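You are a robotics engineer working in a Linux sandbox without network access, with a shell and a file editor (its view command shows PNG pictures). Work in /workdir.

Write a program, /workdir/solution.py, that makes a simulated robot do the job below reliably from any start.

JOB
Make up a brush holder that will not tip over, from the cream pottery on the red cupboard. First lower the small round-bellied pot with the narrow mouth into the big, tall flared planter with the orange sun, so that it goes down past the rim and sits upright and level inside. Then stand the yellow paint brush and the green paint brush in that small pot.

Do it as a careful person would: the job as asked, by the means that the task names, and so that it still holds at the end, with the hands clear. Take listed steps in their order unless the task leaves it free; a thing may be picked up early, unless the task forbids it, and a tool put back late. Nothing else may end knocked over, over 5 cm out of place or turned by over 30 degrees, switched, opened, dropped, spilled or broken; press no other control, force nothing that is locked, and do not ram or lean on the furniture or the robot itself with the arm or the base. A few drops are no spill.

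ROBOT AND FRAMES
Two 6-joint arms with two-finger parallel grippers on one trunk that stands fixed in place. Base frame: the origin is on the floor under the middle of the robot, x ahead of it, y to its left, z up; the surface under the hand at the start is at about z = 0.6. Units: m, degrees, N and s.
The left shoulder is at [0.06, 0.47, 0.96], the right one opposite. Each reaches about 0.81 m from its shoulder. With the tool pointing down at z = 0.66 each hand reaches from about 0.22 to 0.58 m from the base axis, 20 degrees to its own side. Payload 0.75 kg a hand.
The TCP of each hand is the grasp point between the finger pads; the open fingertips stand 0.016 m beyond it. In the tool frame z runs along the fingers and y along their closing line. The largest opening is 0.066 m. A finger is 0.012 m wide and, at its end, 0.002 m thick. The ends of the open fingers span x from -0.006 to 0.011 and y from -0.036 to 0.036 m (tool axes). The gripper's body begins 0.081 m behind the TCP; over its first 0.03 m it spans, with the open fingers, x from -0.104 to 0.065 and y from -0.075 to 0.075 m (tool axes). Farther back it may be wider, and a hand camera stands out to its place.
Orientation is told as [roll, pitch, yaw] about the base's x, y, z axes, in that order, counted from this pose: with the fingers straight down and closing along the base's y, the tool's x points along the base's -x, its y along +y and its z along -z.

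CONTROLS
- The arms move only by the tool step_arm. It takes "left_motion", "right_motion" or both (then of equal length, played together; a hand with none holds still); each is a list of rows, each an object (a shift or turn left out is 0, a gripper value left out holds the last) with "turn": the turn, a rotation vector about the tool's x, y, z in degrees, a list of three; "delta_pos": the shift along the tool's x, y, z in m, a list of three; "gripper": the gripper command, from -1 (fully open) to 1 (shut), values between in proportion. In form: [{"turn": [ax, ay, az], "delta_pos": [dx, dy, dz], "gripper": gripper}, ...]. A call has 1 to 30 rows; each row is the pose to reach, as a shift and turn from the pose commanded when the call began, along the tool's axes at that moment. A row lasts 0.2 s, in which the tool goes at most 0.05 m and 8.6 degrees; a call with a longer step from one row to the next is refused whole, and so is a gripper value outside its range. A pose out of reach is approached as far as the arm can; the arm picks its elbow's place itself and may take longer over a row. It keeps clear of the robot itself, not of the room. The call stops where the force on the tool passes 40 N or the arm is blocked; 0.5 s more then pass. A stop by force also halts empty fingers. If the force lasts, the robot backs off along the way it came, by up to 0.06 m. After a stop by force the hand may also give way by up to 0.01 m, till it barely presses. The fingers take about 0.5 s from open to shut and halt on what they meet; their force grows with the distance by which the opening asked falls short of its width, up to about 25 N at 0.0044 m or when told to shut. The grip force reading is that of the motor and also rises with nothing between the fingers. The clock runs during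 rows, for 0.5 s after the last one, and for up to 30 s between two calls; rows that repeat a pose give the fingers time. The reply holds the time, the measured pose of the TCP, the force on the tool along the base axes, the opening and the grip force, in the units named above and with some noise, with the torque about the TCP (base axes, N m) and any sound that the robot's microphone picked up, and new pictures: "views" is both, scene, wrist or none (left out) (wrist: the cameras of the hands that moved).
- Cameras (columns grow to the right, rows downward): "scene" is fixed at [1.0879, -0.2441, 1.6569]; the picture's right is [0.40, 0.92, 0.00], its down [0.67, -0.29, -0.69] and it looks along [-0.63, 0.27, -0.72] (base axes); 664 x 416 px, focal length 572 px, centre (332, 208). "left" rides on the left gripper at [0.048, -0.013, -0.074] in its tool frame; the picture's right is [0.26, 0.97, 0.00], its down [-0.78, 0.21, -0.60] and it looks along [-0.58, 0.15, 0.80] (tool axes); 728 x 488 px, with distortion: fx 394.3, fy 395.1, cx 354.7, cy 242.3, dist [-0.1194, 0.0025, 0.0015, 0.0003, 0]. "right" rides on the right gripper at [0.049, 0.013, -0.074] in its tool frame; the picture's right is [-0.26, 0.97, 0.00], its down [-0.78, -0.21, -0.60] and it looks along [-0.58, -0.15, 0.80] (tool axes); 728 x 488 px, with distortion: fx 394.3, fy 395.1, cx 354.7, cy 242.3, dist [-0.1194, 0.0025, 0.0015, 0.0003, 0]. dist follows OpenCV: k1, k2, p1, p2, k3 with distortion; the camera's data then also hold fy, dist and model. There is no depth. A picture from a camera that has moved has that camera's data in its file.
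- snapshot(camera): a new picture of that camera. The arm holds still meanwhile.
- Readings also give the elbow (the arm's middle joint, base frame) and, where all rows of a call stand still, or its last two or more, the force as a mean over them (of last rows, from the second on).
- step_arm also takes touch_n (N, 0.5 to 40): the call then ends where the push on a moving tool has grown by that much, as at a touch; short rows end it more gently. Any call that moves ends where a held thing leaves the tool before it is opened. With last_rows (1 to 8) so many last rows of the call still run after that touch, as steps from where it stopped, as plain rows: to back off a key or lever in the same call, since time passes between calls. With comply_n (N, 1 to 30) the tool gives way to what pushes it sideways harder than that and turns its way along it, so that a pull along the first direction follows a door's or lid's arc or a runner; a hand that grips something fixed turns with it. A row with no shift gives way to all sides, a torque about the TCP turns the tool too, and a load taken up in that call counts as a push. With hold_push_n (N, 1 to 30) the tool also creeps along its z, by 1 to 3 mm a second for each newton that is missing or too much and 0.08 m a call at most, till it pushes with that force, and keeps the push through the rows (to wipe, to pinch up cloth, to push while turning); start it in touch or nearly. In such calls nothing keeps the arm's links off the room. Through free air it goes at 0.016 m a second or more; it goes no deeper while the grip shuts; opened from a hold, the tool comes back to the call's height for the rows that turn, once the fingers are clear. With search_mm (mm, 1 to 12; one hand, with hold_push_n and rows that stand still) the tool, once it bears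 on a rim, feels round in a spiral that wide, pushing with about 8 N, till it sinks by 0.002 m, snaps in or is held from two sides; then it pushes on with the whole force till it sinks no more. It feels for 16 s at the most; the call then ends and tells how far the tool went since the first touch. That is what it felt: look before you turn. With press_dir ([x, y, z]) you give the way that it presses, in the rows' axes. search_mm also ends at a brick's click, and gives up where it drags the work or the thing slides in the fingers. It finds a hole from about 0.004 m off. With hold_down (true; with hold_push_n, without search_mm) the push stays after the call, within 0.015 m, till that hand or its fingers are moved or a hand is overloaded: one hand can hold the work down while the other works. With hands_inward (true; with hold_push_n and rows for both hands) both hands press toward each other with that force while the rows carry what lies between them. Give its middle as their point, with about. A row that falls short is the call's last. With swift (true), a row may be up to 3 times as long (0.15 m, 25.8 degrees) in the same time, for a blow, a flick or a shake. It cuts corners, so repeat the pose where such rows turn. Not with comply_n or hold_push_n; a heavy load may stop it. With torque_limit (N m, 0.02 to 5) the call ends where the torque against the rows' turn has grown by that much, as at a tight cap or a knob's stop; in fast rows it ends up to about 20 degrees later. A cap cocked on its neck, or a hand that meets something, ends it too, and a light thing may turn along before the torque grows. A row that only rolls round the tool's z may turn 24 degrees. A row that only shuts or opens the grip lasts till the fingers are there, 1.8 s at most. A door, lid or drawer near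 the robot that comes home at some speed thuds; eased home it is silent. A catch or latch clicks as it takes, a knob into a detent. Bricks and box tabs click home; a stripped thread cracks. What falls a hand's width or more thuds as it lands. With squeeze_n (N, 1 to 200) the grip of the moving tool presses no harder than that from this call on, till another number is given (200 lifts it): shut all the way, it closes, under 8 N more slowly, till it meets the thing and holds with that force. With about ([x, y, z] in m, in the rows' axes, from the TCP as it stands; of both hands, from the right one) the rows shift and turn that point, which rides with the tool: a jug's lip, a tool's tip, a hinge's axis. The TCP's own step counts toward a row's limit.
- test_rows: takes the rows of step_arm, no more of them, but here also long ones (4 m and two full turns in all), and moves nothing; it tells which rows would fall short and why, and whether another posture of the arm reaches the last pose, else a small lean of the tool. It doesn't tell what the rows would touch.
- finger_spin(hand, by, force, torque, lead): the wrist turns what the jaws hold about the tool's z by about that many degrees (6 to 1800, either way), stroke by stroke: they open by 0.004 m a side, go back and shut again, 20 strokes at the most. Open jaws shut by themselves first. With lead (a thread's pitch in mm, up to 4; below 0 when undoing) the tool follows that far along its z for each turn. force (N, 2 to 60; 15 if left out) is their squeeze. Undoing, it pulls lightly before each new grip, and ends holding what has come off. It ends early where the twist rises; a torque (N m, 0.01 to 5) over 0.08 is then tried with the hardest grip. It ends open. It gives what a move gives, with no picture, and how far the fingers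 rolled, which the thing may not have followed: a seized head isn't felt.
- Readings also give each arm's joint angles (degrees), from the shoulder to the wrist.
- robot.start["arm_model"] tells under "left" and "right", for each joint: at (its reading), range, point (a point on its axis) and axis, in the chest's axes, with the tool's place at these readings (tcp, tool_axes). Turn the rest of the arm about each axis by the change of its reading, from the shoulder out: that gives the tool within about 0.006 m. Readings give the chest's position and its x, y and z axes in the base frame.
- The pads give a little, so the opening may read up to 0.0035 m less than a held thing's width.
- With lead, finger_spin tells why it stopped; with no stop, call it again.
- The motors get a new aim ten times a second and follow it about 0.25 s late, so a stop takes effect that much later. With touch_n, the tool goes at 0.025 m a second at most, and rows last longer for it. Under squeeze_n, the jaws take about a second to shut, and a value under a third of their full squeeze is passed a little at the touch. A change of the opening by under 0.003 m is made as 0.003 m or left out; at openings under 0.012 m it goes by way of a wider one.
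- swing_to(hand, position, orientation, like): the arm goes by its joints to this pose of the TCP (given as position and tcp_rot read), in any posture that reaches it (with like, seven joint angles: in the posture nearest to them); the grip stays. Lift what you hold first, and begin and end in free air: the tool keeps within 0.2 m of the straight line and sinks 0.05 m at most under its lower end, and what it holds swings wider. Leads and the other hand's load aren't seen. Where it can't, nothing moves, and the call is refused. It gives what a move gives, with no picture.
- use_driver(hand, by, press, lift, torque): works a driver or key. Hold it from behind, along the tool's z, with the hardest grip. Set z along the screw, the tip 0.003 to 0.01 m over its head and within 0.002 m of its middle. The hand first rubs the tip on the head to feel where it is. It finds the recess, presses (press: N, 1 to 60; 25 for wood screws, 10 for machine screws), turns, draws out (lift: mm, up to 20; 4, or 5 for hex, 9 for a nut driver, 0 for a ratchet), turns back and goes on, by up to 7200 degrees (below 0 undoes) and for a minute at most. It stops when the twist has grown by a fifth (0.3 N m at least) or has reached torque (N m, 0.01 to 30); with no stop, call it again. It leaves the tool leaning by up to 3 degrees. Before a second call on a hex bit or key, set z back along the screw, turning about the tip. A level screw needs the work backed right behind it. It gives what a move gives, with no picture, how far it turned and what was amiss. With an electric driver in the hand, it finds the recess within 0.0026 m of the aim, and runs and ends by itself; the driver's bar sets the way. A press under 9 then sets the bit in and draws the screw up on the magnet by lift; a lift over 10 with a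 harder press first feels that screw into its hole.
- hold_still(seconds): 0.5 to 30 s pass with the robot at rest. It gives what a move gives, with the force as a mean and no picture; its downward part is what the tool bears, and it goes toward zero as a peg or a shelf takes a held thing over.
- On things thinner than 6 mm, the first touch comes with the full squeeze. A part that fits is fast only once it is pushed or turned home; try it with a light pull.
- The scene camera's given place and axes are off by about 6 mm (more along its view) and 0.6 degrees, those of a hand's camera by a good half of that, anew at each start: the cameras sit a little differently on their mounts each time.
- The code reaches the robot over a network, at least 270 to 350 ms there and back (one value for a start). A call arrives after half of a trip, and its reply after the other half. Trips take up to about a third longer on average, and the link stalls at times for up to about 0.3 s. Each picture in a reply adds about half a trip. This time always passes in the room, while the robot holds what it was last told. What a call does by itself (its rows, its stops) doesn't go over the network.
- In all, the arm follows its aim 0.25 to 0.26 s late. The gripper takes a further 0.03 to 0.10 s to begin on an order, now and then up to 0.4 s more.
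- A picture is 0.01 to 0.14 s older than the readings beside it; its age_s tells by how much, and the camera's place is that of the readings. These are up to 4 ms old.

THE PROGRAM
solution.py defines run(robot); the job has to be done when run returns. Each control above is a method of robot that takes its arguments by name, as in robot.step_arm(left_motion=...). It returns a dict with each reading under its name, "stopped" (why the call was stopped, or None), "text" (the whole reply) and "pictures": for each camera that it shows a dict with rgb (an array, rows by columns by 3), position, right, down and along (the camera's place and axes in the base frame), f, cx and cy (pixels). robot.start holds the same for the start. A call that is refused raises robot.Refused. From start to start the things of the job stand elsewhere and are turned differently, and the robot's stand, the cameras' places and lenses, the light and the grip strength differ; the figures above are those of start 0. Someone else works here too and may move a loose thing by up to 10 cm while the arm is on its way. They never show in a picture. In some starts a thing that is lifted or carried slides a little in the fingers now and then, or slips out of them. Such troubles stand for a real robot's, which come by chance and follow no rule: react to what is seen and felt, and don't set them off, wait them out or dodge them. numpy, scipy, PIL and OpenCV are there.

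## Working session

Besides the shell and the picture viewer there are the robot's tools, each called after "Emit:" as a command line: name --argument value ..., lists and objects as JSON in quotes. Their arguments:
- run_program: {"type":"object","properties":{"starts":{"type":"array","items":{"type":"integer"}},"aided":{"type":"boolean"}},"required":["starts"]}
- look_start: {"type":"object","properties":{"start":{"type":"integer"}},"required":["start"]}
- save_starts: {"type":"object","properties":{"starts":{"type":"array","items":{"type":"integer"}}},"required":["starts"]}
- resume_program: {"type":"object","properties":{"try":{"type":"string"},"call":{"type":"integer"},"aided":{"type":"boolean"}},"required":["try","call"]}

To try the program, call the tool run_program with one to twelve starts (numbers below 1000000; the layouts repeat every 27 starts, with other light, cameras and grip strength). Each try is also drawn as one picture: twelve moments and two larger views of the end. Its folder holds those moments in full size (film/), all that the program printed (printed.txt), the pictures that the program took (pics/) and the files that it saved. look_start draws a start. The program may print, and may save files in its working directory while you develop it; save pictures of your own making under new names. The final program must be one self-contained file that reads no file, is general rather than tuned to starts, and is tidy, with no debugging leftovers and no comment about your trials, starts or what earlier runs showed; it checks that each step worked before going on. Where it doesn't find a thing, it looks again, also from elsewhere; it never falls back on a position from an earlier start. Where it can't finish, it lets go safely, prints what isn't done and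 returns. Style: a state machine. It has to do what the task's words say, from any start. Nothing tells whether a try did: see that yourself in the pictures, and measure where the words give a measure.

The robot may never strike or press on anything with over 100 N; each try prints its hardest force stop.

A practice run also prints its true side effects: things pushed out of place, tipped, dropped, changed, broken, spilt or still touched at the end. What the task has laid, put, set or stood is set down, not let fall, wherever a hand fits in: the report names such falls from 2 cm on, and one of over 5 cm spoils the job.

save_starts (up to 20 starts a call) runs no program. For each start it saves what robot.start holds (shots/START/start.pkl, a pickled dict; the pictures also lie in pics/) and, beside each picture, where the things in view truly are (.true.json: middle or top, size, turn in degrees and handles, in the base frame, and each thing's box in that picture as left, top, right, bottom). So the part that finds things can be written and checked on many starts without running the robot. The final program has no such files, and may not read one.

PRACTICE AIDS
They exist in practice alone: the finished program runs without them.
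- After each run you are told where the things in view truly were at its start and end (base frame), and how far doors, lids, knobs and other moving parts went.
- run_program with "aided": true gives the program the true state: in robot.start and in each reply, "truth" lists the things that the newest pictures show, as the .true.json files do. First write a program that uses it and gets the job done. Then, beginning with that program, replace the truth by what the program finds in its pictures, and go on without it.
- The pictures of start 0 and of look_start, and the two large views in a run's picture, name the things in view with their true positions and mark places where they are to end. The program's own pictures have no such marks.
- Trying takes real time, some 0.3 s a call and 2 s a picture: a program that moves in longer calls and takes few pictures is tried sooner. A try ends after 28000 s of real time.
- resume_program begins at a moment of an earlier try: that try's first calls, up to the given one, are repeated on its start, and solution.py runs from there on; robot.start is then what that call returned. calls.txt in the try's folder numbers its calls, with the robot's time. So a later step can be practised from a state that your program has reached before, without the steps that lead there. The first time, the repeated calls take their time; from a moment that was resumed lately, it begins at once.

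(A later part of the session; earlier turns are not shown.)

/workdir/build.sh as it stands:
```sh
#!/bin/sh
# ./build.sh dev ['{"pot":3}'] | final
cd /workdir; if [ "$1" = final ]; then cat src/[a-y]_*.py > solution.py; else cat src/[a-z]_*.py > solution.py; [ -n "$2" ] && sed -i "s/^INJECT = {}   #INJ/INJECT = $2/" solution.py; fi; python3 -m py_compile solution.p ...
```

```bash
cd /workdir && cat lib.py; cat t_held.py; cat hb.sh; cat src/z_dev.py; grep -n "^def " src/e_find.py; cat probe.py
```

```text
"""dev helpers: load the sources as one module, truth, overlays"""
import glob,pickle,json,sys,time
import numpy as np,cv2
np.set_printoptions(suppress=True,linewidth=200,precision=3)
exec(compile(''.join(open(f).read() for f in sorted(glob.glob('/workdir/src/[a-y]_*.py'))),'/workdir/all.py','exec'))
open('/workdir/all.py','w').write(''.join(open(f).read() for f in sorted(glob.glob('/workdir/src/[a-y]_*.py'))))
from logm import grid as montage
NAMES={'pot':'sun pinch pot','planter':'sun planter','bowl':'sun bowl','cup':'doodled cup'}
def truth(s):
    out={};br=[]
    for s2 in [s]+list(range(s%27,208,27)):
      for c in('scene','left','right'):
        try: th=json.load(open(f'/workdir/shots/{s2}/pics/000_{c}.true.json'))['things']
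        except FileNotFoundError: continue
        for t in th:
            for n,k in NAMES.items():
                if t['name']==k and n not in out: out[n]=np.array(t.get('centre',t.get('top')))
            if t['name']=='paint brush' and not any(length(np.array(t['centre'])-b[0])<.01 for b in br): br.append((np.array(t['centre']),np.radians(t['yaw'])))
            if t['name']=='key bunch':
                n=heading(np.radians(t['yaw']+70));out['back']=(n,n@np.array(t['centre'])+.283);out['keys']=np.array(t['centre'])
    br.sort(key=lambda b:b[0]@out['back'][0] if 'back' in out else b[0][0]+b[0][1])
    for n,b in zip(('yellow','green'),br): out[n]=b
    return out
def overlay(world,view,rgb):
    im=(255*(rgb[:,:,::-1]/255.)**.75).astype('u1').copy()
    things=[t for t in world.things.values() if t.known]
    if view.camera!='scene': things.append(world.fingers[view.camera])
    for thing,f,u,ok,scale,J in world.gather(view,things,world.x):
        for p,o in zip(u,ok):
            if o: cv2.circle(im,(int(round(p[0]*8)),int(round(p[1]*8))),8 if len(u)>2 else 20,(255,255,0) if thing.name in('pot','yellow') else (255,0,255) if thing.name=='green' else (0,255,0),-1 if len(u)>2 else 1,cv2.LINE_AA,3)
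    return im
def errors(world,T):
    o={}
    for n,t in world.things.items():
        if n not in T: continue
        if not t.known: o[n]=None;continue
        P=world.where(t)
        if isinstance(t,Vessel): o[n]=np.round(1e3*(P.p-T[n])[:2]).astype(int).tolist()
        else: o[n]=np.round(np.r_[1e3*(P.p+.09*P.axis-T[n][0])[:2],(np.degrees(np.arctan2(P.axis[1],P.axis[0])-T[n][1])+180)%360-180]).astype(int).tolist()
    return o
_RUNS={}
def load_run(r):
    if r not in _RUNS:
        d=glob.glob(f'/workdir/runs/{r}')[0];_RUNS.clear();_RUNS[r]=(pickle.load(open(d+'/log.pkl','rb')),pickle.load(open(d+'/states.pkl','rb')))
    return _RUNS[r]
def state(r,n):
    """world before observe n, its view, rgb"""
    L,S=load_run(r);s=S[n];w=World();w.x,w.P,w.back,w.bare=s['x'].copy(),s['P'].copy(),s['back'],s['bare'].copy()
    w.readings={h:Reading(q,Pose(p,R),wd,a) for h,(q,p,R,wd,a) in s['readings'].items()};w.mounts={h:Pose(*m) for h,m in s['mounts'].items()}
    for k,(p,R,h,i) in s['things'].items():t=w.things[k];t.pose,t.hand,t.inside=Pose(p,R),h,i and w.things[i]
    w.back_seen=()
    return (w,)+view_of(r,n,w)
def view_of(r,n,w):
    L,S=load_run(r);s=S[n];p=dict(L[s['call']][2]['pictures'][s['camera']]);p['rgb']=cv2.imdecode(p['rgb'],1)
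    return View(s['camera'],p,{h:Reading(q,Pose(pp,R),wd,a) for h,(q,pp,R,wd,a) in s['readings'].items()}),p['rgb']
def show(w,t):
    if not t.known:return t.name[:3]+'?'
    P=w.where(t);c=P.p if is_pottery(t) else P.p+.09*P.axis
    return t.name[:3]+('*' if t.hand else '@' if t.inside else '')+str(np.round(1e3*c).astype(int).tolist()).replace(' ','')+'t%.0f'%np.degrees(tilt(P))+('' if is_pottery(t) else 'y%.0f'%np.degrees(np.arctan2(P.axis[1],P.axis[0])))
def crop(w,v,im,thing,size=.11,px=300):
    c=w.camera(v).inv().apply(w.where(thing,v).p[None]+.09*UP);u=v.pixels(c)[0];k=px/(2*size*v.f[0]/c[0,2])
    return cv2.warpAffine(im,np.array([[k,0,px/2-k*u[0]],[0,k,px/2-k*u[1]]]),(px,px),flags=cv2.INTER_CUBIC)
"""replays the held-brush episodes of aided runs with the present estimator; prints axis/foot errors against the truth"""
from lib import *
import os
def true_brush(o,est):
    tr=o.get('truth') or [];tr=tr.get('things',[]) if isinstance(tr,dict) else tr
    b=[t for t in tr if t['name']=='paint brush' and 'foot_top_z' in t]
    if not b:return None
    c=est.p+.09*est.axis;t=min(b,key=lambda t:length(np.array(t['centre'])-c))
    if length(np.array(t['centre'])-c)>.04:return None
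    h=t['foot_top_z'][1]-t['foot_top_z'][0];L=np.linspace(0,np.pi/2,181);lean=L[np.abs(.18*np.cos(L)+(.008-.0045*np.cos(L)**.3)*np.sin(L)-h)[10:].argmin()+10]
    ax=np.sin(lean)*heading(np.radians(t['yaw']))+np.cos(lean)*UP*np.sign(est.axis[2])
    return np.array(t['centre']),ax
def episodes(r):
    L,S=load_run(r);eps=[];last=None
    for n,s in enumerate(S):
        h=next((k for k,v in s['things'].items() if v[2] and k in('yellow','green')),None)
        key=h and (h,s['things'][h][0].tobytes())
        if h and key!=last:eps.append((h,[]))
        if h:eps[-1][1].append(n)
        last=key
    return eps
PERT=float(os.environ.get('PERT',0));SLIDE=float(os.environ.get('SLIDE',0));BLIND=os.environ.get('BLIND')
def replay(r,name,ns,out=None):
    L,S=load_run(r);w,_,_=state(r,ns[0]);t=w.things[name];rows=[]
    for n in ns:
        s=S[n]
        for h,(q,p,R,wd,a) in s['readings'].items():w.note_reading(h,Reading(q,Pose(p,R),wd,a))
        if n!=ns[0] and s['call']!=S[n-1]['call']:w.allow_slide(t)
        if len(ns)>2 and n==ns[2]:
            L0=w.local(t);c=np.array([.003,0,.013]);R=axis_rot(1,PERT*DEG);w.x[w.at[name]]=0;t.pose=Pose(c+R@(L0.p-c+SLIDE*1e-3*L0.axis),R@L0.R)
        if BLIND and s['camera']=='scene' and n!=ns[0]:continue
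        v,rgb=view_of(r,n,w);observe(w,v)
        if v.camera=='scene':continue
        P=w.where(t);T=true_brush(L[s['call']][2],P);tool=w.tool(t.hand)
        if out is not None:out.append(overlay(w,v,rgb))
        pe=np.degrees(np.arctan2(-w.local(t).axis[2],abs(w.local(t).axis[0])))
        if T is None:rows.append((n,pe,np.nan,np.nan,np.nan));continue
        la=tool.R.T@T[1];pt=np.degrees(np.arctan2(-la[2],abs(la[0])))
        rows.append((n,pe,pt,1e3*(T[0]-P.p-.09*P.axis)@P.axis,np.degrees(tilt(P))))
    return rows
if __name__=='__main__':
    E=[];Q=os.environ.get('Q')
    for pat in sys.argv[1:]:
      for d in sorted(glob.glob('runs/'+pat)):
        r=d[5:]
        if not os.path.exists(d+'/states.pkl') or 'TRUE' not in open(d+'/trace.txt').read():continue
        for name,ns in episodes(r):
            try:rows=replay(r,name,ns)
            except Exception as e:print(r,name,'ERR',repr(e)[:60]);continue
            up=[x for x in rows if x[4]<50]
            if not up:continue
            E+=[(x[1]-x[2],x[3]) for x in up]
            if not Q or max(abs(x[1]-x[2]) for x in up[1:] or up)>6:print(r,name[:3],ns[0],' '.join('%.0f/%.0f(%.0f)'%x[1:4] for x in rows),'<<<' if max(abs(x[1]-x[2]) for x in up)>6 else '',flush=True)
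    E=np.array(E);print(len(E),'pitch err mean %.1f rms %.1f p90 %.1f max %.1f'%(E[:,0].mean(),np.sqrt((E[:,0]**2).mean()),np.percentile(abs(E[:,0]),90),abs(E[:,0]).max()),'slide mean %.1f sd %.1f'%(E[:,1].mean(),E[:,1].std()))
#!/bin/sh
export OMP_NUM_THREADS=1 OPENBLAS_NUM_THREADS=1 Q=1
R="049* 047* 024* 023*"; set -f
(python3 t_held.py $R > h1.txt 2>&1; BLIND=1 PERT=10 python3 t_held.py $R > h3.txt 2>&1) &
(sleep 2; BLIND=1 python3 t_held.py $R > h2.txt 2>&1; BLIND=1 PERT=-10 python3 t_held.py $R > h4.txt 2>&1); wait
for i in 1 2 3 4; do echo "h$i: $(($(wc -l < h$i.txt)-1)) bad; $(tail -1 h$i.txt)"; done


# ================= dev only
import pickle as _pk, time as _tm, traceback as _tb
np.set_printoptions(suppress=True, linewidth=200, precision=1)
_LOG, _N, _STATES = [], [0], []
_TR = open("trace.txt", "w")
def _t(*a):
    print(*a, file=_TR, flush=True)
class _Rec:
    def __init__(s, r): s.r = r; s.Refused = r.Refused; s.start = r.start; _LOG.append(("start", {}, r.start))
    def __getattr__(s, n):
        def f(**k):
            o = getattr(s.r, n)(**k); _LOG.append((n, k, o)); return o
        return f
def _overlay(world, view, rgb):
    im = (255 * (rgb[:, :, ::-1] / 255.) ** .75).astype('u1').copy()
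    things = [t for t in world.things.values() if t.known]
    if view.camera != 'scene': things.append(world.fingers[view.camera])
    for thing, f, u, ok, scale, J in world.gather(view, things, world.x):
        for p, o in zip(u, ok):
            if o: cv2.circle(im, (int(round(p[0] * 8)), int(round(p[1] * 8))), 8 if len(u) > 2 else 20, (255, 255, 0) if thing.name in ('pot', 'yellow') else (255, 0, 255) if thing.name == 'green' else (0, 255, 0), -1 if len(u) > 2 else 1, cv2.LINE_AA, 3)
    return im
def _pose(w, t):
    if not t.known: return t.name[:3] + "?"
    P = w.where(t); c = P.p if is_pottery(t) else P.p + .09 * P.axis
    s = t.name[:3] + ("*" if t.hand else "@" if t.inside else "") + str(np.round(1e3 * c).astype(int).tolist()).replace(" ", "")
    tilt = np.degrees(np.arccos(np.clip(P.axis[2], -1, 1)))
    return s + ("t%.0f" % tilt if is_pottery(t) and 30 > tilt > .5 else "t%.0fy%.0f" % (tilt, np.degrees(bearing(P.axis))) if tilt >= 30 else "" if is_pottery(t) else "t%.0fy%.0f" % (tilt, np.degrees(np.arctan2(P.axis[1], P.axis[0]))))
_vi = View.__init__
def _vinit(s, camera, picture, readings): _vi(s, camera, picture, readings); s.rgb = picture["rgb"]
View.__init__ = _vinit
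_ob = observe
def observe(world, view, *a, **k):
    _STATES.append(dict(call=len(_LOG) - 1, camera=view.camera, x=world.x.copy(), P=world.P.astype("f8"), readings={h: (r.q, r.pose.p, r.pose.R, r.width, r.angles) for h, r in world.readings.items()}, mounts={h: (m.p, m.R) for h, m in world.mounts.items()}, back=world.back, bare=world.bare.copy(),
        things={n: (t.pose.p, t.pose.R, t.hand, t.inside and t.inside.name) for n, t in world.things.items() if t.known}))
    _ob(world, view, *a, **k); m = view.matched; n = _N[0]; _N[0] += 1
    im = _overlay(world, view, view.rgb); cv2.putText(im, f"{n} c{len(_LOG) - 1}", (5, 25), 0, .7, (0, 255, 255), 2)
    cv2.imwrite(f"v{n:03d}.jpg", im)
    _t(f"  v{n} {view.camera[0]}", *[_pose(world, t) for t in world.things.values() if t.name not in ("bowl", "cup")], *[f"{k[:3]}{a}/{b}" for k, (a, b) in m.items() if k not in ("bowl", "cup")])
    return m
_lb = locate_brush
def locate_brush(world, views, brush, vessel):
    r = _lb(world, views, brush, vessel)
    _t("   locate", _pose(world, brush), brush.inside and brush.inside.name, r, np.array([100 * brush_scores(world, v, brush, world.where(brush)[None])[0] for v in views]).astype(int) if brush.known else "")
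    return r
def _truth():
    o = next((o for _, _, o in _LOG[::-1] if o.get("pictures")), {})
    tr = o.get("truth") or []
    tr = tr.get("things", []) if isinstance(tr, dict) else tr
    out = []
    for t in tr:
        n = {"sun pinch pot": "pot", "sun planter": "pla", "paint brush": "br"}.get(t.get("name"))
        if n and "centre" in t: out.append(n + str(np.round(1e3 * np.array(t["centre"])).astype(int).tolist()).replace(" ", "") + "t%.0fy%.0f" % (t.get("tilt", 0), t.get("yaw", 0)))
    if out: _t("     TRUE", *sorted(set(out)))
_ti = Job.take_in
def _take_in(s, pictures):
    r = _ti(s, pictures); _truth(); return r
Job.take_in = _take_in
INJECT = {}   #INJ
_RNG = []
_se = Arm.send
def _send(s, commands, width=None, **o):
    th = next((t for t in s.world.things.values() if t.hand == s.hand), None)
    if not _RNG: _RNG.append(np.random.default_rng(int(abs(s.world.readings["left"].q.sum()) * 1e6)))
    if th is None or _STATE[0] != "carry" or len(commands) < 9 or INJECT.get(th.name, 0) <= 0: return _se(s, commands, width, **o)
    INJECT[th.name] -= 1
    k = int(len(commands) * _RNG[0].uniform(*INJECT.get("range", (.1, .95))))
    if "z" in INJECT:
        z = (tool_at(s.hand, np.array(commands)) @ s.world.local(th)).p[:, 2]
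        if z.max() < INJECT["z"]: INJECT[th.name] += 1; return _se(s, commands, width, **o)
        k = min(int(np.argmax(z > INJECT["z"])) + int(_RNG[0].integers(0, INJECT.get("late", 3))), len(commands) - 2)
    a = max(k - 24, 0)
    if a: _se(s, commands[:a], width, **o)
    batch = np.array(commands[a:k + 4])
    steps = tool_at(s.hand, s.command).inv() @ tool_at(s.hand, batch)
    rows = [{"delta_pos": p.tolist(), "turn": turn.tolist()} for p, turn in zip(steps.p, rotvec(steps.R) / DEG)]
    rows[k - a]["gripper"] = 0.5
    r = s.robot.step_arm(**{s.hand + "_motion": rows}); s.note(r); s.command = batch[-1]
    if r["stopped"]: s.resync()
    P = s.world.where(th); _t("  INJECTED", th.name, k, "of", len(commands), 1e3 * (P.p + P.axis * th.height / 2), "t%.0f" % np.degrees(tilt(P)))
    _se(s, [s.command] * 2, 0)
    raise Setback("injected drop of " + th.name)
Arm.send = _send
_STATE = [None]
_fo = Arm.follow
def _follow(s, legs, *a, **k):
    try: _fo(s, legs, *a, **k)
    finally:
        g = tool_at(s.hand, np.array(legs[-1][-1])); o = _LOG[-1][2]
        _t(f"    c{len(_LOG) - 1} {s.hand[0]} legs{len(legs)} err", 1e3 * (s.tool.p - g.p), "%.1fdeg" % np.degrees(length(rotvec(s.tool.R @ g.R.T))), "q", np.round(np.degrees(s.world.readings[s.hand].q)).astype(int), "F", np.array(o.get(s.hand + "_contact_force", 0)), "w%.1f" % (1e3 * s.width), o.get("stopped") or "")
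Arm.follow = _follow
def _wrap(name):
    f = getattr(Job, name)
    def g(s, *a, **k):
        _STATE[0] = name
        _t(name, "" if s.wanted is None else s.wanted.name, "t=%.0f" % next((o["clock"] for _, _, o in _LOG[::-1] if "clock" in o), 0), "w", *["%.1f" % (1e3 * x.width) for x in s.arms.values()])
        try: r = f(s, *a, **k)
        except Setback as e: _t("SETBACK", e); raise
        except Exception: _t("CRASH", _tb.format_exc()); print("CRASH", _tb.format_exc()[-400:]); raise
        if name == "lift" and INJECT.get("move", 0) > 0 and s.plan.relay is None:
            INJECT["move"] -= 1; d = np.random.default_rng(len(_LOG)).uniform(.03, .09) * heading(len(_LOG) * 2.3); _t("  INJECTED move", 1e3 * d)
            for t in [s.planter] + s.world.contents(s.planter): t.pose = t.pose.shifted(d)
        if name == "inspect" and INJECT.get("stop") and s.is_done(s.pot): return s.report
        if name == "decide" and r == s.approach and s.plan.push: _t("  plan", s.plan.hand, "pot push lean%.0f" % np.degrees(np.arcsin(-s.grip_pose().axis @ heading(bearing(s.world.where(s.pot).axis)))), "cost%.1f" % s.plan.cost)
        elif name == "decide" and r == s.approach:
            p = s.plan; g = p.grip
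            _t("  plan", p.hand, p.thing.name, "g%.0f" % np.degrees(np.arcsin(g.R[1, 2])) if is_pottery(p.thing) else "s%.0f p%.0f%s" % (1e3 * g.apply(np.array([[.003, 0, .013]]))[0, 2], np.degrees(np.arcsin(-g.R[2, 2])), "f" if g.R[2, 0] < 0 else ""), "spin%.0f" % np.degrees(p.spin), "cost%.1f" % p.cost, None if p.relay is None else 1e3 * p.relay.p)
        return r
    setattr(Job, name, g)
for _n in ("survey decide look_again search examine push approach grasp slide lift carry lower release inspect recover finish give_up").split():
    if hasattr(Job, _n): _wrap(_n)
_run = run
def run(robot):
    try: _run(_Rec(robot))
    except Exception:
        _t(_tb.format_exc()); print(_tb.format_exc()[-600:])
    finally:
        for _, _, o in _LOG:
            for p in o.get("pictures", {}).values():
                p["rgb"] = cv2.imencode(".png", p["rgb"])[1] if p["rgb"].ndim == 3 else p["rgb"]
        _pk.dump(_LOG, open("log.pkl", "wb")); _pk.dump(_STATES, open("states.pkl", "wb"))
5:def edge_scores(view, camera, angle, offsets, blur):
24:def find_back(world, view):
40:def back_edge(camera, sights):
49:def vessel_scores(view, seen, vessel):
68:def attitudes(tipped_too):
78:def find_vessels(world, view, wanted):
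106:def mistaken_vessels(world, view):
114:def pot_scores(world, view, poses, blur):
130:def find_attitude(world, views, spot):
145:def find_nested(world, view):
169:def find_lying(world, view, brush):
210:def brush_scores(world, view, brush, poses, hidden_too=False):
227:def standing_poses(world):
236:def stray_poses(world, views, brush, vessel):
256:def stands_in_pot(world, pose):
263:def locate_brush(world, views, brush, vessel):
289:def is_misread(world, view, brush):
299:def has_gone(world, view, thing):
305:def blot_out_arms(world, view):
316:def observe(world, view):
import pickle
def run(robot):
    s = robot.start
    o = robot.step_arm(right_motion=[{"delta_pos": [0, 0, 0]}], views="both")
    pickle.dump((s, o), open("probe.pkl", "wb"))
    for k in ("right_position", "right_tcp_rot", "right_joint angles", "right_grip_width", "right_grip_force", "right_contact_force"):
        print(k, s.get(k))
    t = o.get("truth") or []
    for x in (t.get("things", []) if isinstance(t, dict) else t):
        if x["name"] in ("paint brush", "sun planter", "sun pinch pot"):
            print({k: v for k, v in x.items() if k != "box"})
```

```bash
cd /workdir && cat src/b_view.py; sed -n '/^def observe/,/^def /p' src/e_find.py;  sed -n '/^def locate_brush/,/^def /p' src/e_find.py
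```

```text
# ---------------------------------------------------------------- pictures

def sample(image, u, outside=0.0):
    """Bilinear lookup of an image at pixel positions of any shape."""
    h, w = image.shape
    x, y = np.nan_to_num(u[..., 0], nan=-9), np.nan_to_num(u[..., 1], nan=-9)
    inside = (x >= 0) & (y >= 0) & (x < w - 1) & (y < h - 1)
    x, y = np.where(inside, x, 0), np.where(inside, y, 0)
    i, j = y.astype(int), x.astype(int)
    a, b, flat, k = y - i, x - j, image.ravel(), i * w + j
    value = (1 - a) * ((1 - b) * flat[k] + b * flat[k + 1]) + a * ((1 - b) * flat[k + w] + b * flat[k + w + 1])
    return np.where(inside, value, outside)


def ramp(value, low, high):
    return np.clip((value - low) / (high - low), 0, 1)


class View:
    """One picture with its camera data, the arms' readings and its colour maps."""

    def __init__(self, camera, picture, readings):
        self.camera, self.readings = camera, dict(readings)
        u, _, v = np.linalg.svd(np.stack([picture["right"], picture["down"], picture["along"]], 1))
        self.given = Pose(picture["position"], u @ v)
        self.fitted = self.given       # the camera's pose as estimated with this picture
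        self.matched = {}              # for each thing, how many of its points matched and how many were in view
        self.f = np.array([picture["f"], picture.get("fy", picture["f"])])
        self.centre = np.array([picture["cx"], picture["cy"]]) - 0.5
        self.dist = picture.get("dist", np.zeros(5))
        self.size = np.array(picture["rgb"].shape[1::-1])
        R, G, B = cv2.split(cv2.GaussianBlur(picture["rgb"].astype("f4"), (0, 0), 0.7))
        peak = np.maximum(np.maximum(R, G), B)
        paint, greenness = np.clip((G - B) / (peak + 12), 0, 1), ramp(G / (R + 1), 1.0, 1.2)
        vivid = paint / 2 + np.log1p(np.maximum(G - B, 0) / 8) / 6
        red = (R > 28) & (R > 1.8 * G) & (R > 1.6 * B) & (G - B < 0.12 * R)
        self.maps = {
            "light": G,
            "shade": np.sqrt(peak),
            "dark": peak < 32,
            "red": red,
            "bare": red,
            "glow": (R - G) / np.percentile(np.r_[(R - G)[red], 100], 70),
            "ground": red | (G > 70) & (paint < 0.08),
            "cream": (G > 35) & (G > 0.28 * R) & (G - B > 0.03 * G) & (G < 1.15 * R),
            "blue": (B > 30) & (B > 1.6 * R) & (B > G),
            "paint": paint,
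            "vivid": vivid,
            "yellow": vivid * (1 - greenness),
            "green": vivid * greenness,
        }
        self.maps = {name: image.astype("f4") for name, image in self.maps.items()}

    def matches(self):
        return sum(fits for fits, _ in self.matched.values())

    def at(self, name, u, blur=0, outside=0.0):
        if blur and (name, blur) not in self.maps:
            self.maps[name, blur] = cv2.GaussianBlur(self.maps[name], (0, 0), blur)
        return sample(self.maps[(name, blur) if blur else name], u, outside)

    def pixels(self, points):
        """Pixel positions of points in the camera's frame."""
        x = points[..., :2] / np.maximum(points[..., 2:], 1e-3)
        r2 = np.minimum((x * x).sum(-1, keepdims=True), 2.4)
        k, a, b = self.dist, x[..., :1], x[..., 1:]
        skew = np.concatenate([2 * k[2] * a * b + k[3] * (r2 + 2 * a * a),
                               k[2] * (r2 + 2 * b * b) + 2 * k[3] * a * b], -1)
        return (x * (1 + k[0] * r2 + k[1] * r2 * r2) + np.where(r2 < 2.4, skew, 0)) * self.f + self.centre

    def shows(self, u, border=3):
        return np.all((u > border) & (u < self.size - 1 - border), -1)

    def across(self, u, normal, blur=0):
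        """A lookup of the maps at so many pixels, or units of the blur, along the normals."""
        return lambda name, by: self.at(name, u + np.multiply(by, blur or 1)[..., None] * normal, blur)


def best_step(score, steps, reach):
    """Where each row of scores peaks within its reach, and whether the peak counts."""
    score = np.where(np.abs(steps) <= reach[:, None] + 0.5, score, 0)
    weighted = score * (1 - 0.4 * np.square(steps / (reach[:, None] + 0.5)))
    rows, j = np.arange(len(score)), np.clip(weighted.argmax(1), 1, len(steps) - 2)
    before, peak, after = score[rows, j - 1], score[rows, j], score[rows, j + 1]
    fine = np.clip(0.5 * (before - after) / np.minimum(before - 2 * peak + after, -1e-6), -1, 1)
    offset = steps[j] + fine * (steps[1] - steps[0])
    return offset, (peak > 0.3) & (np.abs(offset) < reach)
def observe(world, view):
    """Takes in a picture: refines what is known, drops what has gone and finds what is missing."""
    things, pot, planter = world.things.values(), world.things["pot"], world.things["planter"]
    if view.camera != "scene":
        fingers = world.fingers[view.camera]
        world.redraw(view.camera, 0.1)
        if view.readings[view.camera].width > 0.02:
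            world.update(view, [fingers])
        fingers.blot_out(view, world.camera(view).inv() @ world.where(fingers, view))
    blot_out_arms(world, view)
    if world.back_seen is None:
        find_back(world, view)
    if world.back_seen:
        world.back = back_edge(world.camera(world.back_seen[1]), world.back_seen[2])
    before, doubtful, fresh = (world.x.copy(), world.P.copy()), [], {}

    def fit():
        world.x, world.P = before[0].copy(), before[1].copy()
        for thing in doubtful:
            world.loosen(thing, [0.005, 0.005, 0])
        for thing, (pose, vessel) in fresh.items():
            world.forget(thing)
            if vessel:
                world.put_inside(thing, pose, vessel)
            else:
                world.put_on_top(thing, pose, 0.01)
        return world.update(view, [t for t in things if t.known])

    def adopt(poses, vessel=None):
        poses = {thing: (pose, vessel) for thing, pose in poses.items() if pose is not None}
        fresh.update(poses)
        return fit() if poses else matched

    matched = fit()
    gone = [t for t in things if t.known and t.on_top and has_gone(world, view, t)]
    if gone == [planter]:
        doubtful += gone + world.contents(planter)
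        matched = fit()
        gone = [planter] if has_gone(world, view, planter) else []
    if planter in gone:
        world.lost_at = world.where(planter).p
    if gone:
        for thing in gone + [t for vessel in gone for t in world.contents(vessel)]:
            world.forget(thing)
        matched = fit()
    if world.back is not None:
        matched = adopt(find_vessels(world, view, [t for t in things if isinstance(t, Vessel) and not t.known]))
        if planter.known and not pot.known:
            matched = adopt({pot: find_nested(world, view)}, planter)
        matched = adopt({t: find_lying(world, view, t) for t in things if isinstance(t, Brush) and not t.known})
    view.fitted, view.matched = world.camera(view), matched
    world.bare &= all(thing.known for thing in gone)
    ahead = view.fitted.inv().apply(CELLS)
    if view.camera == "scene" or view.matches() > 40:
        world.bare |= (view.at("bare", view.pixels(ahead), 2) > 0.95) & (ahead[..., 2] > 0.05)
def locate_brush(world, views, brush, vessel):
    """Finds a brush in the pot or astray at a vessel; returns how many of the pictures show it."""
    def fit(poses):
        poses = poses[np.argsort(-sum(brush_scores(world, view, brush, poses, True) for view in views))[:200]]
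        scores = np.array([brush_scores(world, view, brush, poses) for view in views])
        best = scores.sum(0).argmax()
        return poses[best], np.sort(scores[:, best])[::-1]

    pot, pose, scores = world.things["pot"], None, np.zeros(2)
    if pot.inside is vessel:
        pose, scores = fit(standing_poses(world))
    if sum(view.camera != "scene" for view in views) > 1:
        stray, better = fit(stray_poses(world, views, brush, vessel))
        if better[1] > 0.4 and better.sum() > 1.25 * scores.sum():
            pose, scores = stray, better
    if scores[0] < 0.55 and scores.sum() < 0.9:
        return 0
    if max(pose.p[2], (pose.p + Brush.LENGTH * pose.axis)[2]) < TOP + 0.016:
        world.put_on_top(brush, pose, 0.004)
    else:
        world.put_inside(brush, pose, pot if pot.inside is vessel and stands_in_pot(world, pose) else vessel)
    for view in views:
        world.update(view, [brush])
    return max((scores > 0.3).sum(), 1)


def is_misread(world, view, brush):
```

```bash
cd /workdir && sed -n '/^def brush_scores/,/^def stray_poses/p' src/e_find.py; sed -n '/^def grips/,/^def /p' src/g_plan.py; sed -n '/^def spins/,/^def /p' src/g_plan.py; sed -n '/^def goal_poses/,/^def choose_view/p' src/g_plan.py | head -90; cp probe.py solution.py
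```

```text
def brush_scores(world, view, brush, poses, hidden_too=False):
    """How well the picture shows a brush's handle and bristles, and no more of them, in each of these poses."""
    s = np.r_[np.linspace(6, 124, 20), -20, -12, -5, 135, 142, 149, 160, 166, 172, 186, 193] / 1000
    handle_weights, bristle_weights = np.repeat([1, -1, -2, 0], [20, 3, 3, 5]), np.repeat([0, 1.5, -2], [26, 3, 2])
    points = poses.apply(s[:, None] * UP)
    ahead = view.fitted.inv().apply(points)
    u = view.pixels(ahead)
    at = view.across(u, unit(u[:, 19:20] - u[:, :1])[..., ::-1] * [1, -1])
    core, aside = at(brush.name, 0), 2 + 1.7 * brush.thickness(s) * view.f[0] / np.maximum(ahead[..., 2], 0.03)
    handle = ramp(core - np.maximum(at(brush.name, aside), at(brush.name, -aside)), 0.015, 0.08) * ramp(core, 0.35, 0.5)
    bristles = ramp(np.minimum(at("shade", aside), at("shade", -aside)) - at("shade", 0), 0.5, 1.5)
    if not hidden_too:
        handle[:, :20] *= ~world.hidden(points[:, :20].reshape(-1, 3), view.fitted.p, view, margin=0).reshape(-1, 20)
    spread_out = np.minimum(length(u[:, 19] - u[:, 0]) / (5 * aside[:, :20].mean(1)), 1)
    return spread_out * (handle @ handle_weights + bristles @ bristle_weights) / 22


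def standing_poses(world):
    """Poses of a brush with its foot in the pot and leaning on its rim."""
    pot = world.things["pot"]
    x, y, toward = grid(*[np.arange(-0.032, 0.033, 0.004)] * 2, np.arange(0, 360, 4) * DEG)
    foot = np.c_[x, y, FLOOR + 0.001 + np.maximum(np.hypot(x, y) - 0.026, 0)]
    axis = unit((pot.mouth - Brush.RADIUS) * heading(toward) + pot.height * UP - foot)
    return (world.where(pot) @ pointing(foot, axis))[np.hypot(x, y) < 0.034]


def stray_poses(world, views, brush, vessel):
def grips(thing):
    """Tool poses in the thing's frame with their costs, and whether each will do for the last step."""
    if is_pottery(thing):
        widest = 49 if lies_tipped(thing) else 28
        pitch, side = grid(np.arange(-widest, widest + 1, 7) * DEG, [0, np.pi])
        lean = POT_LEAN if thing.name == "pot" else -10 * DEG
        R = axis_rot(1, np.pi - lean) @ axis_rot(2, side + np.pi / 2) @ axis_rot(1, pitch)
        depth = 0.003 - 0.007 * ramp(np.abs(pitch), 28 * DEG, 49 * DEG)      # a slanted finger would ride on the rim
        p = np.c_[thing.radii[-1] - WALL / 2 + depth * np.sin(lean), 0 * depth, thing.height - depth]
        return Pose(p, R), (pitch / (25 * DEG)) ** 2, np.abs(pitch) < 30 * DEG
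    station, pitch, flip = grid([0.03, 0.055, 0.08, 0.105, 0.122, 0.14], np.arange(-35, 36, 10) * DEG, [0, np.pi])
    R = axis_rot(1, np.pi / 2 + pitch) @ axis_rot(2, flip + np.pi)
    depth = (TIP_CORNERS @ np.swapaxes(R, 1, 2))[..., 0]
    overlap = 2 * Brush.RADIUS if thing.inside else Brush.RADIUS
    along = (depth.max(1) - overlap - 0.003 * R[:, 0, 0]) / R[:, 0, 2]
    held = np.stack([np.full_like(along, 0.003), 0 * along, along], -1)
    poses = Pose(station[:, None] * UP - (R @ held[..., None])[..., 0], R)
    costs = ((station - 0.118) / 0.07) ** 2 + (pitch / (38 * DEG)) ** 4 + 0.2 * (flip > 0)
    return poses, costs, (station > 0.1) & (flip == 0)


def spins(thing, step=10):
def spins(thing, step=10):
    """Turns about the thing's own axis that leave it as it is, and what they cost."""
    if is_pottery(thing):
        angles = np.arange(0, 360, step) * DEG
        return angles, 0 * angles
    if thing.inside and step <= 10:
        angles = np.arange(-105, 106, 15) * DEG
        return angles, (angles / (70 * DEG)) ** 2
    angles = np.array([0, -10, 10, -19, 19, -27, 27, -30, 30, -34, 34] if step <= 10 else [0, -12, 12]) * DEG
    return angles, (angles / (16 * DEG)) ** 2 + (angles / (28 * DEG)) ** 10


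def resting(thing, pose):
def goal_poses(world, thing):
    """Poses in which the thing may be let go at the end, and what they cost."""
    vessel = goal_vessel(world, thing)
    floor = world.where(vessel).p + FLOOR * UP
    if is_pottery(thing):          # a pot that has sagged in the fingers may touch down a little askew
        lean, toward, spin = grid(np.array([0, 3, 6] if thing.hand else [0]) * DEG, np.arange(0, 360, 45) * DEG,
                                  spins(thing)[0])
        R, keep = rot(lean[:, None] * heading(toward)) @ axis_rot(2, spin), (lean > 0) | (toward == 0)
        middle = floor + (POT_MIDDLE + thing.radii[0] * np.sin(lean))[:, None] * UP
        return Pose(middle - POT_MIDDLE * R[..., 2], R)[keep], lean[keep] / (2 * DEG)
    toward, lean, aside, spin = grid(np.arange(0, 360, 15) * DEG, np.array([12, 22, 30]) * DEG, [0, -0.012, 0.012],
                                     np.arange(-120, 121, 30) * DEG)
    ahead = np.sqrt((vessel.mouth - 0.011) ** 2 - aside ** 2) - (vessel.height - FLOOR) * np.tan(lean)
    foot = ahead[:, None] * heading(toward) + aside[:, None] * heading(toward + np.pi / 2) + 0.004 * UP
    poses = Pose(floor + foot, axis_rot(2, toward) @ axis_rot(1, lean) @ axis_rot(2, spin + np.pi))
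    costs = 0.3 * ((lean - 19 * DEG) / (12 * DEG)) ** 2 + 0.15 * (aside != 0)
    if any(isinstance(t, Brush) and t.inside for t in world.things.values()):
        return poses, costs
    keep = aside == 0              # the first brush had better lean away from where the hands come from
    return poses[keep], (costs + 1.5 * ramp(np.abs(spin), 90 * DEG, 20 * DEG))[keep]


def goal_rise(world, thing, poses):
    """The shift from goal poses to where the thing waits over the vessel's middle, clear of the planter."""
    return (world.where(goal_vessel(world, thing)).p - poses.p) * [1, 1, 0] + 0.125 * UP


def goal_costs(space, thing, poses, grip):
    """Cost of each goal pose with each grip, as grips by poses. Plans keep a margin that a held thing may use up."""
    spare = 0.003 * (thing.hand is not None)
    tools, rise = poses[None] @ grip[:, None], goal_rise(space.world, thing, poses)
    if is_pottery(thing):
        return space.cost([(tools, POT_LOOSE, None, ()), (tools.shifted(rise), 0.006, None, ()),
                           (backed(tools, 0.03), POT_LOOSE, None, ())], least=-0.001 - spare)
    costs = space.cost([(tools, BRUSH_OPEN, None, ()), (tools.shifted(rise), 0.008, None, ()),
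                        (tools.shifted(0.2 * rise), 0.008, None, ()), (tools.shifted(0.45 * rise), 0.008, None, ()),
                        (backed(tools, 0.06), BRUSH_OPEN, None, ())], least=0.002 - spare)
    shaft = np.concatenate([poses.shifted(k * rise).apply(thing.spheres()[0]) for k in np.arange(0, 0.9, 0.06)], 1)
    for other, into in space.things:
        if not is_pottery(other):
            costs += 2 * ramp(other.gap(shaft @ into.R.T + into.p).min(1) - Brush.RADIUS, 0.008, -0.004)
    return costs


def footprint(thing, poses):
    if is_pottery(thing):
        return poses.apply(np.vstack([thing.rings[5, ::4], [0, 0, 0]]))
    return poses.apply(np.array([(0, y, s) for s in np.arange(0, 0.181, 0.02) for y in (-0.012, 0.012)]))


def room_on_top(world, thing, poses):
    """How far the thing, standing in each of these poses, is from the top's edges and the other things."""
    points = footprint(thing, poses)
    room = world.inset(points).min(1)
    for other in world.things.values():
        if other.known and other.on_top and other is not thing:
            if is_pottery(other):
                gap = length((points - world.middle(other))[..., :2]) - other.radius
            else:
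                gap = other.gap(world.where(other).inv().apply(points * [1, 1, 0] + TOP * UP))
            room = np.minimum(room, gap.min(1))
    return room


def free_spots(world, thing):
    """Poses on the bare top in which the thing can be set down for another grip, and what they cost."""
    spots, here = top_points(0.025).reshape(-1, 3), world.middle(thing)
    spots = spots[(world.inset(spots) > 0.03) & (length((spots - here)[:, :2]) < 0.45)]
    if is_pottery(thing):
        poses, margin = Pose(spots, np.eye(3)), 0.012
    else:
        i, angle = grid(np.arange(len(spots)), np.arange(0, 360, 30) * DEG)
        poses, margin = lying(spots[i], angle), 0.008
    points, room = footprint(thing, poses), room_on_top(world, thing, poses)
    covered_by_it = (length((points - here)[..., :2]) < 0.06) & thing.on_top
    keep = (room > margin) & (world.is_bare(points) | covered_by_it).all(1)
    return poses[keep], ramp(room[keep], margin + 0.025, margin)


def top_costs(space, thing, poses, grip, step=10):
    """Cost of each grip with each spin for a thing that rests in these poses, as poses by grips by spins."""
    angles, costs = spins(thing, step)
    tools = poses[:, None, None] @ spun(angles)[None, None] @ grip[None, :, None]
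    return space.cost(top_stages(thing, tools), -0.001 if thing.inside else 0.002) + costs


def pick_costs(world, thing, hand, avoid=()):
    """Cost of taking the thing where it is, as grips by spins. `avoid` lists (hand, tool pose) that failed."""
    grip, grip_costs, _ = grips(thing)
    here = resting(thing, world.where(thing))
```

Emit:
resume_program --try "052_start702" --call 105 --aided true

```text
start 702: the program ran to its end; ended at 268 s after 1 calls; force stops 0; side effects: class brush is still touched; picture: runs/053_start702/film.png
truly, at the start (base frame, m): sun pinch pot middle [0.449, 0.086, 0.641], turned -53.0 degrees; sun planter top [0.351, 0.182, 0.607], turned -136.0 degrees; paint brush middle [0.277, -0.013, 0.604], turned -36.0 degrees; sun cup top [0.449, 0.086, 0.607], turned -53.0 degrees; paint brush middle [0.54, 0.215, 0.604], turned -57.0 degrees; envelope pack middle [0.499, 0.389, 1.024], turned -45.0 degrees; saucer middle [0.654, 0.287, 1.03], turned -53.0 degrees; voucher stand middle [0.554, 0.451, 1.105], turned -45.0 degrees; cream bud vase middle [0.654, 0.287, 1.078], turned -53.0 degrees; sun planter middle [0.351, 0.182, 0.657], turned -136.0 degrees; sun bowl middle [0.555, -0.019, 0.636], turned -65.0 degrees; key bunch middle [0.183, 0.234, 0.61], turned -25.0 degrees; rota sheet middle [0.174, 0.227, 0.601], its own corners [[0.059, 0.292, 0.601], [0.08, 0.134, 0.6], [0.288, 0.161, 0.605], [0.267, 0.32, 0.6]], 100% lying open
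truly, at the end (base frame, m): sun pinch pot middle [0.352, 0.181, 0.648], turned -12.0 degrees; sun planter top [0.351, 0.182, 0.607], turned -136.0 degrees; paint brush middle [0.325, 0.169, 0.689], turned -156.0 degrees; sun cup top [0.352, 0.181, 0.614], turned -12.0 degrees; paint brush middle [0.385, 0.207, 0.801], turned -77.0 degrees; sun planter middle [0.351, 0.182, 0.656], turned -136.0 degrees; envelope pack middle [0.499, 0.389, 1.024], turned -45.0 degrees; voucher stand middle [0.554, 0.451, 1.105], turned -45.0 degrees; key bunch middle [0.183, 0.234, 0.61], turned -25.0 degrees; rota sheet middle [0.174, 0.227, 0.601], its own corners [[0.059, 0.292, 0.601], [0.08, 0.134, 0.6], [0.288, 0.161, 0.605], [0.267, 0.32, 0.6]], 100% lying open; sun bowl middle [0.555, -0.019, 0.636], turned -65.0 degrees; saucer middle [0.654, 0.287, 1.03], turned -53.0 degrees; cream bud vase middle [0.654, 0.287, 1.078], turned -53.0 degrees
truly, parts that move: red cupboard right door turns from 0 (shut) to 110 (open) degrees: 0 at the start, 0 to 0 on the way, 0 at the end
right_position [0.3857, 0.1691, 0.8523]
right_tcp_rot [-25.6, 65.3, -129.6]
right_joint angles [57.8, 55.9, 0.0, 64.4, 109.4, 20.1, 72.7]
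right_grip_width 0.0067
right_grip_force 33.2
right_contact_force [-6.0, -8.9, 6.8]
{'name': 'sun pinch pot', 'centre': [0.352, 0.181, 0.648], 'size': [0.096, 0.091, 0.082], 'yaw': -12.0, 'tilt': 0, 'foot_top_z': [0.607, 0.689]}
{'name': 'sun planter', 'top': [0.351, 0.182, 0.607], 'size': [0.069, 0.069], 'yaw': -136.0}
{'name': 'paint brush', 'centre': [0.325, 0.169, 0.689], 'size': [0.18, 0.008, 0.008], 'yaw': -156.0, 'tilt': 89, 'foot_top_z': [0.614, 0.764]}
{'name': 'paint brush', 'centre': [0.385, 0.207, 0.801], 'size': [0.18, 0.008, 0.008], 'yaw': -77.0, 'tilt': 106, 'foot_top_z': [0.714, 0.888]}
{'name': 'sun planter', 'centre': [0.351, 0.182, 0.656], 'size': [0.144, 0.137, 0.113], 'yaw': -136.0, 'tilt': 0, 'foot_top_z': [0.6, 0.713]}
```

```bash
cd /workdir && ./build.sh dev
```

```text
2585 solution.py
```

Emit:
run_program --starts '[702,729,756]' --aided true

```text
start 702: the program ran to its end; ended at 357 s after 141 calls; force stops 0; side effects: none; picture: runs/054_start702/film.png
truly, at the start (base frame, m): sun pinch pot middle [0.449, 0.086, 0.641], turned -53.0 degrees; sun planter top [0.351, 0.182, 0.607], turned -136.0 degrees; paint brush middle [0.277, -0.013, 0.604], turned -36.0 degrees; sun cup top [0.449, 0.086, 0.607], turned -53.0 degrees; paint brush middle [0.54, 0.215, 0.604], turned -57.0 degrees; envelope pack middle [0.499, 0.389, 1.024], turned -45.0 degrees; saucer middle [0.654, 0.287, 1.03], turned -53.0 degrees; voucher stand middle [0.554, 0.451, 1.105], turned -45.0 degrees; cream bud vase middle [0.654, 0.287, 1.078], turned -53.0 degrees; sun planter middle [0.351, 0.182, 0.657], turned -136.0 degrees; sun bowl middle [0.555, -0.019, 0.636], turned -65.0 degrees; key bunch middle [0.183, 0.234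, 0.61], turned -25.0 degrees; rota sheet middle [0.174, 0.227, 0.601], its own corners [[0.059, 0.292, 0.601], [0.08, 0.134, 0.6], [0.288, 0.161, 0.605], [0.267, 0.32, 0.6]], 100% lying open
truly, at the end (base frame, m): sun pinch pot middle [0.351, 0.183, 0.648], turned -28.0 degrees; paint brush middle [0.377, 0.168, 0.691], turned -15.0 degrees; sun cup top [0.351, 0.183, 0.614], turned -28.0 degrees; paint brush middle [0.331, 0.162, 0.691], turned -124.0 degrees; envelope pack middle [0.499, 0.389, 1.024], turned -45.0 degrees; voucher stand middle [0.554, 0.451, 1.105], turned -45.0 degrees; cream bud vase middle [0.654, 0.287, 1.078], turned -53.0 degrees; saucer middle [0.654, 0.287, 1.03], turned -53.0 degrees
truly, parts that move: red cupboard right door turns from 0 (shut) to 110 (open) degrees: 0 at the start, 0 to 0 on the way, 0 at the end
Setback: the right arm stopped in row 6 (right hand): the held thing left the tool; the commanded pose is now the measured one
Setback: the right arm stopped in row 8 (right hand): the held thing left the tool; the commanded pose is now the measured one
Done: the pot sits in the planter and both brushes stand in it

start 729: the program ran to its end; ended at 275 s after 102 calls; force stops 0; side effects: none; picture: runs/054_start729/film.png
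truly, at the start (base frame, m): sun pinch pot middle [0.449, 0.085, 0.641], turned -53.0 degrees; sun planter top [0.351, 0.182, 0.607], turned -136.0 degrees; paint brush middle [0.277, -0.013, 0.604], turned -36.0 degrees; sun cup top [0.449, 0.085, 0.607], turned -53.0 degrees; paint brush middle [0.54, 0.215, 0.604], turned -57.0 degrees; envelope pack middle [0.499, 0.389, 1.024], turned -45.0 degrees; striped mug middle [0.403, 0.53, 1.051], turned -45.0 degrees; voucher stand middle [0.554, 0.451, 1.105], turned -45.0 degrees; saucer middle [0.654, 0.287, 1.03], turned -53.0 degrees; cream bud vase middle [0.654, 0.287, 1.078], turned -53.0 degrees; glazed vase middle [0.29, 0.643, 1.086], turned 88.0 degrees; sun planter middle [0.351, 0.182, 0.657], turned -136.0 degrees; sun bowl middle [0.555, -0.019, 0.636], turned -65.0 degrees; candle holder middle [0.736, 0.205, 1.039], turned -45.0 degrees; candle middle [0.736, 0.205, 1.135], turned -45.0 degrees; key bunch middle [0.183, 0.234, 0.61], turned -25.0 degrees
truly, at the end (base frame, m): sun pinch pot middle [0.353, 0.179, 0.648], turned -6.0 degrees; sun planter top [0.351, 0.182, 0.607], turned -136.0 degrees; paint brush middle [0.326, 0.167, 0.689], turned -162.0 degrees; sun cup top [0.353, 0.179, 0.614], turned -6.0 degrees; paint brush middle [0.381, 0.164, 0.693], turned -5.0 degrees; striped mug middle [0.403, 0.53, 1.051], turned -45.0 degrees; envelope pack middle [0.499, 0.389, 1.024], turned -45.0 degrees; glazed vase middle [0.29, 0.643, 1.086], turned 88.0 degrees; voucher stand middle [0.554, 0.451, 1.105], turned -45.0 degrees; cream bud vase middle [0.654, 0.287, 1.078], turned -53.0 degrees; saucer middle [0.654, 0.287, 1.03], turned -53.0 degrees
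truly, parts that move: red cupboard right door turns from 0 (shut) to 110 (open) degrees: 0 at the start, 0 to 0 on the way, 0 at the end
Done: the pot sits in the planter and both brushes stand in it

start 756: the program ran to its end; ended at 267 s after 104 calls; force stops 0; side effects: none; picture: runs/054_start756/film.png
truly, at the start (base frame, m): sun pinch pot middle [0.449, 0.085, 0.641], turned -53.0 degrees; sun planter top [0.351, 0.182, 0.607], turned -136.0 degrees; paint brush middle [0.277, -0.013, 0.604], turned -36.0 degrees; paint brush middle [0.54, 0.215, 0.604], turned -57.0 degrees; envelope pack middle [0.499, 0.389, 1.024], turned -45.0 degrees; striped mug middle [0.403, 0.53, 1.051], turned -45.0 degrees; voucher stand middle [0.554, 0.451, 1.105], turned -45.0 degrees; saucer middle [0.654, 0.287, 1.03], turned -53.0 degrees; cream bud vase middle [0.654, 0.287, 1.078], turned -53.0 degrees; sun planter middle [0.351, 0.182, 0.657], turned -136.0 degrees; glazed vase middle [0.29, 0.643, 1.086], turned 88.0 degrees; sun bowl middle [0.555, -0.019, 0.636], turned -65.0 degrees; candle holder middle [0.736, 0.205, 1.039], turned -45.0 degrees; candle middle [0.736, 0.205, 1.135], turned -45.0 degrees; key bunch middle [0.183, 0.234, 0.61], turned -25.0 degrees; rota sheet middle [0.174, 0.227, 0.601], its own corners [[0.06, 0.292, 0.601], [0.08, 0.134, 0.6], [0.289, 0.161, 0.605], [0.267, 0.32, 0.6]], 100% lying open
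truly, at the end (base frame, m): sun pinch pot middle [0.352, 0.18, 0.648], turned 73.0 degrees; sun planter top [0.351, 0.182, 0.607], turned -136.0 degrees; paint brush middle [0.327, 0.164, 0.689], turned -153.0 degrees; sun cup top [0.352, 0.18, 0.614], turned 73.0 degrees; paint brush middle [0.35, 0.147, 0.699], turned -119.0 degrees; striped mug middle [0.403, 0.53, 1.051], turned -45.0 degrees; envelope pack middle [0.499, 0.389, 1.024], turned -45.0 degrees; glazed vase middle [0.29, 0.643, 1.086], turned 88.0 degrees; voucher stand middle [0.554, 0.451, 1.105], turned -45.0 degrees; saucer middle [0.654, 0.287, 1.03], turned -53.0 degrees; cream bud vase middle [0.654, 0.287, 1.078], turned -53.0 degrees; sun planter middle [0.351, 0.182, 0.656], turned -136.0 degrees; key bunch middle [0.183, 0.234, 0.61], turned -25.0 degrees; rota sheet middle [0.174, 0.227, 0.601], its own corners [[0.06, 0.292, 0.601], [0.08, 0.134, 0.6], [0.289, 0.161, 0.605], [0.267, 0.32, 0.6]], 100% lying open
truly, parts that move: red cupboard right door turns from 0 (shut) to 110 (open) degrees: 0 at the start, 0 to 0 on the way, 0 at the end
Done: the pot sits in the planter and both brushes stand in it
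```

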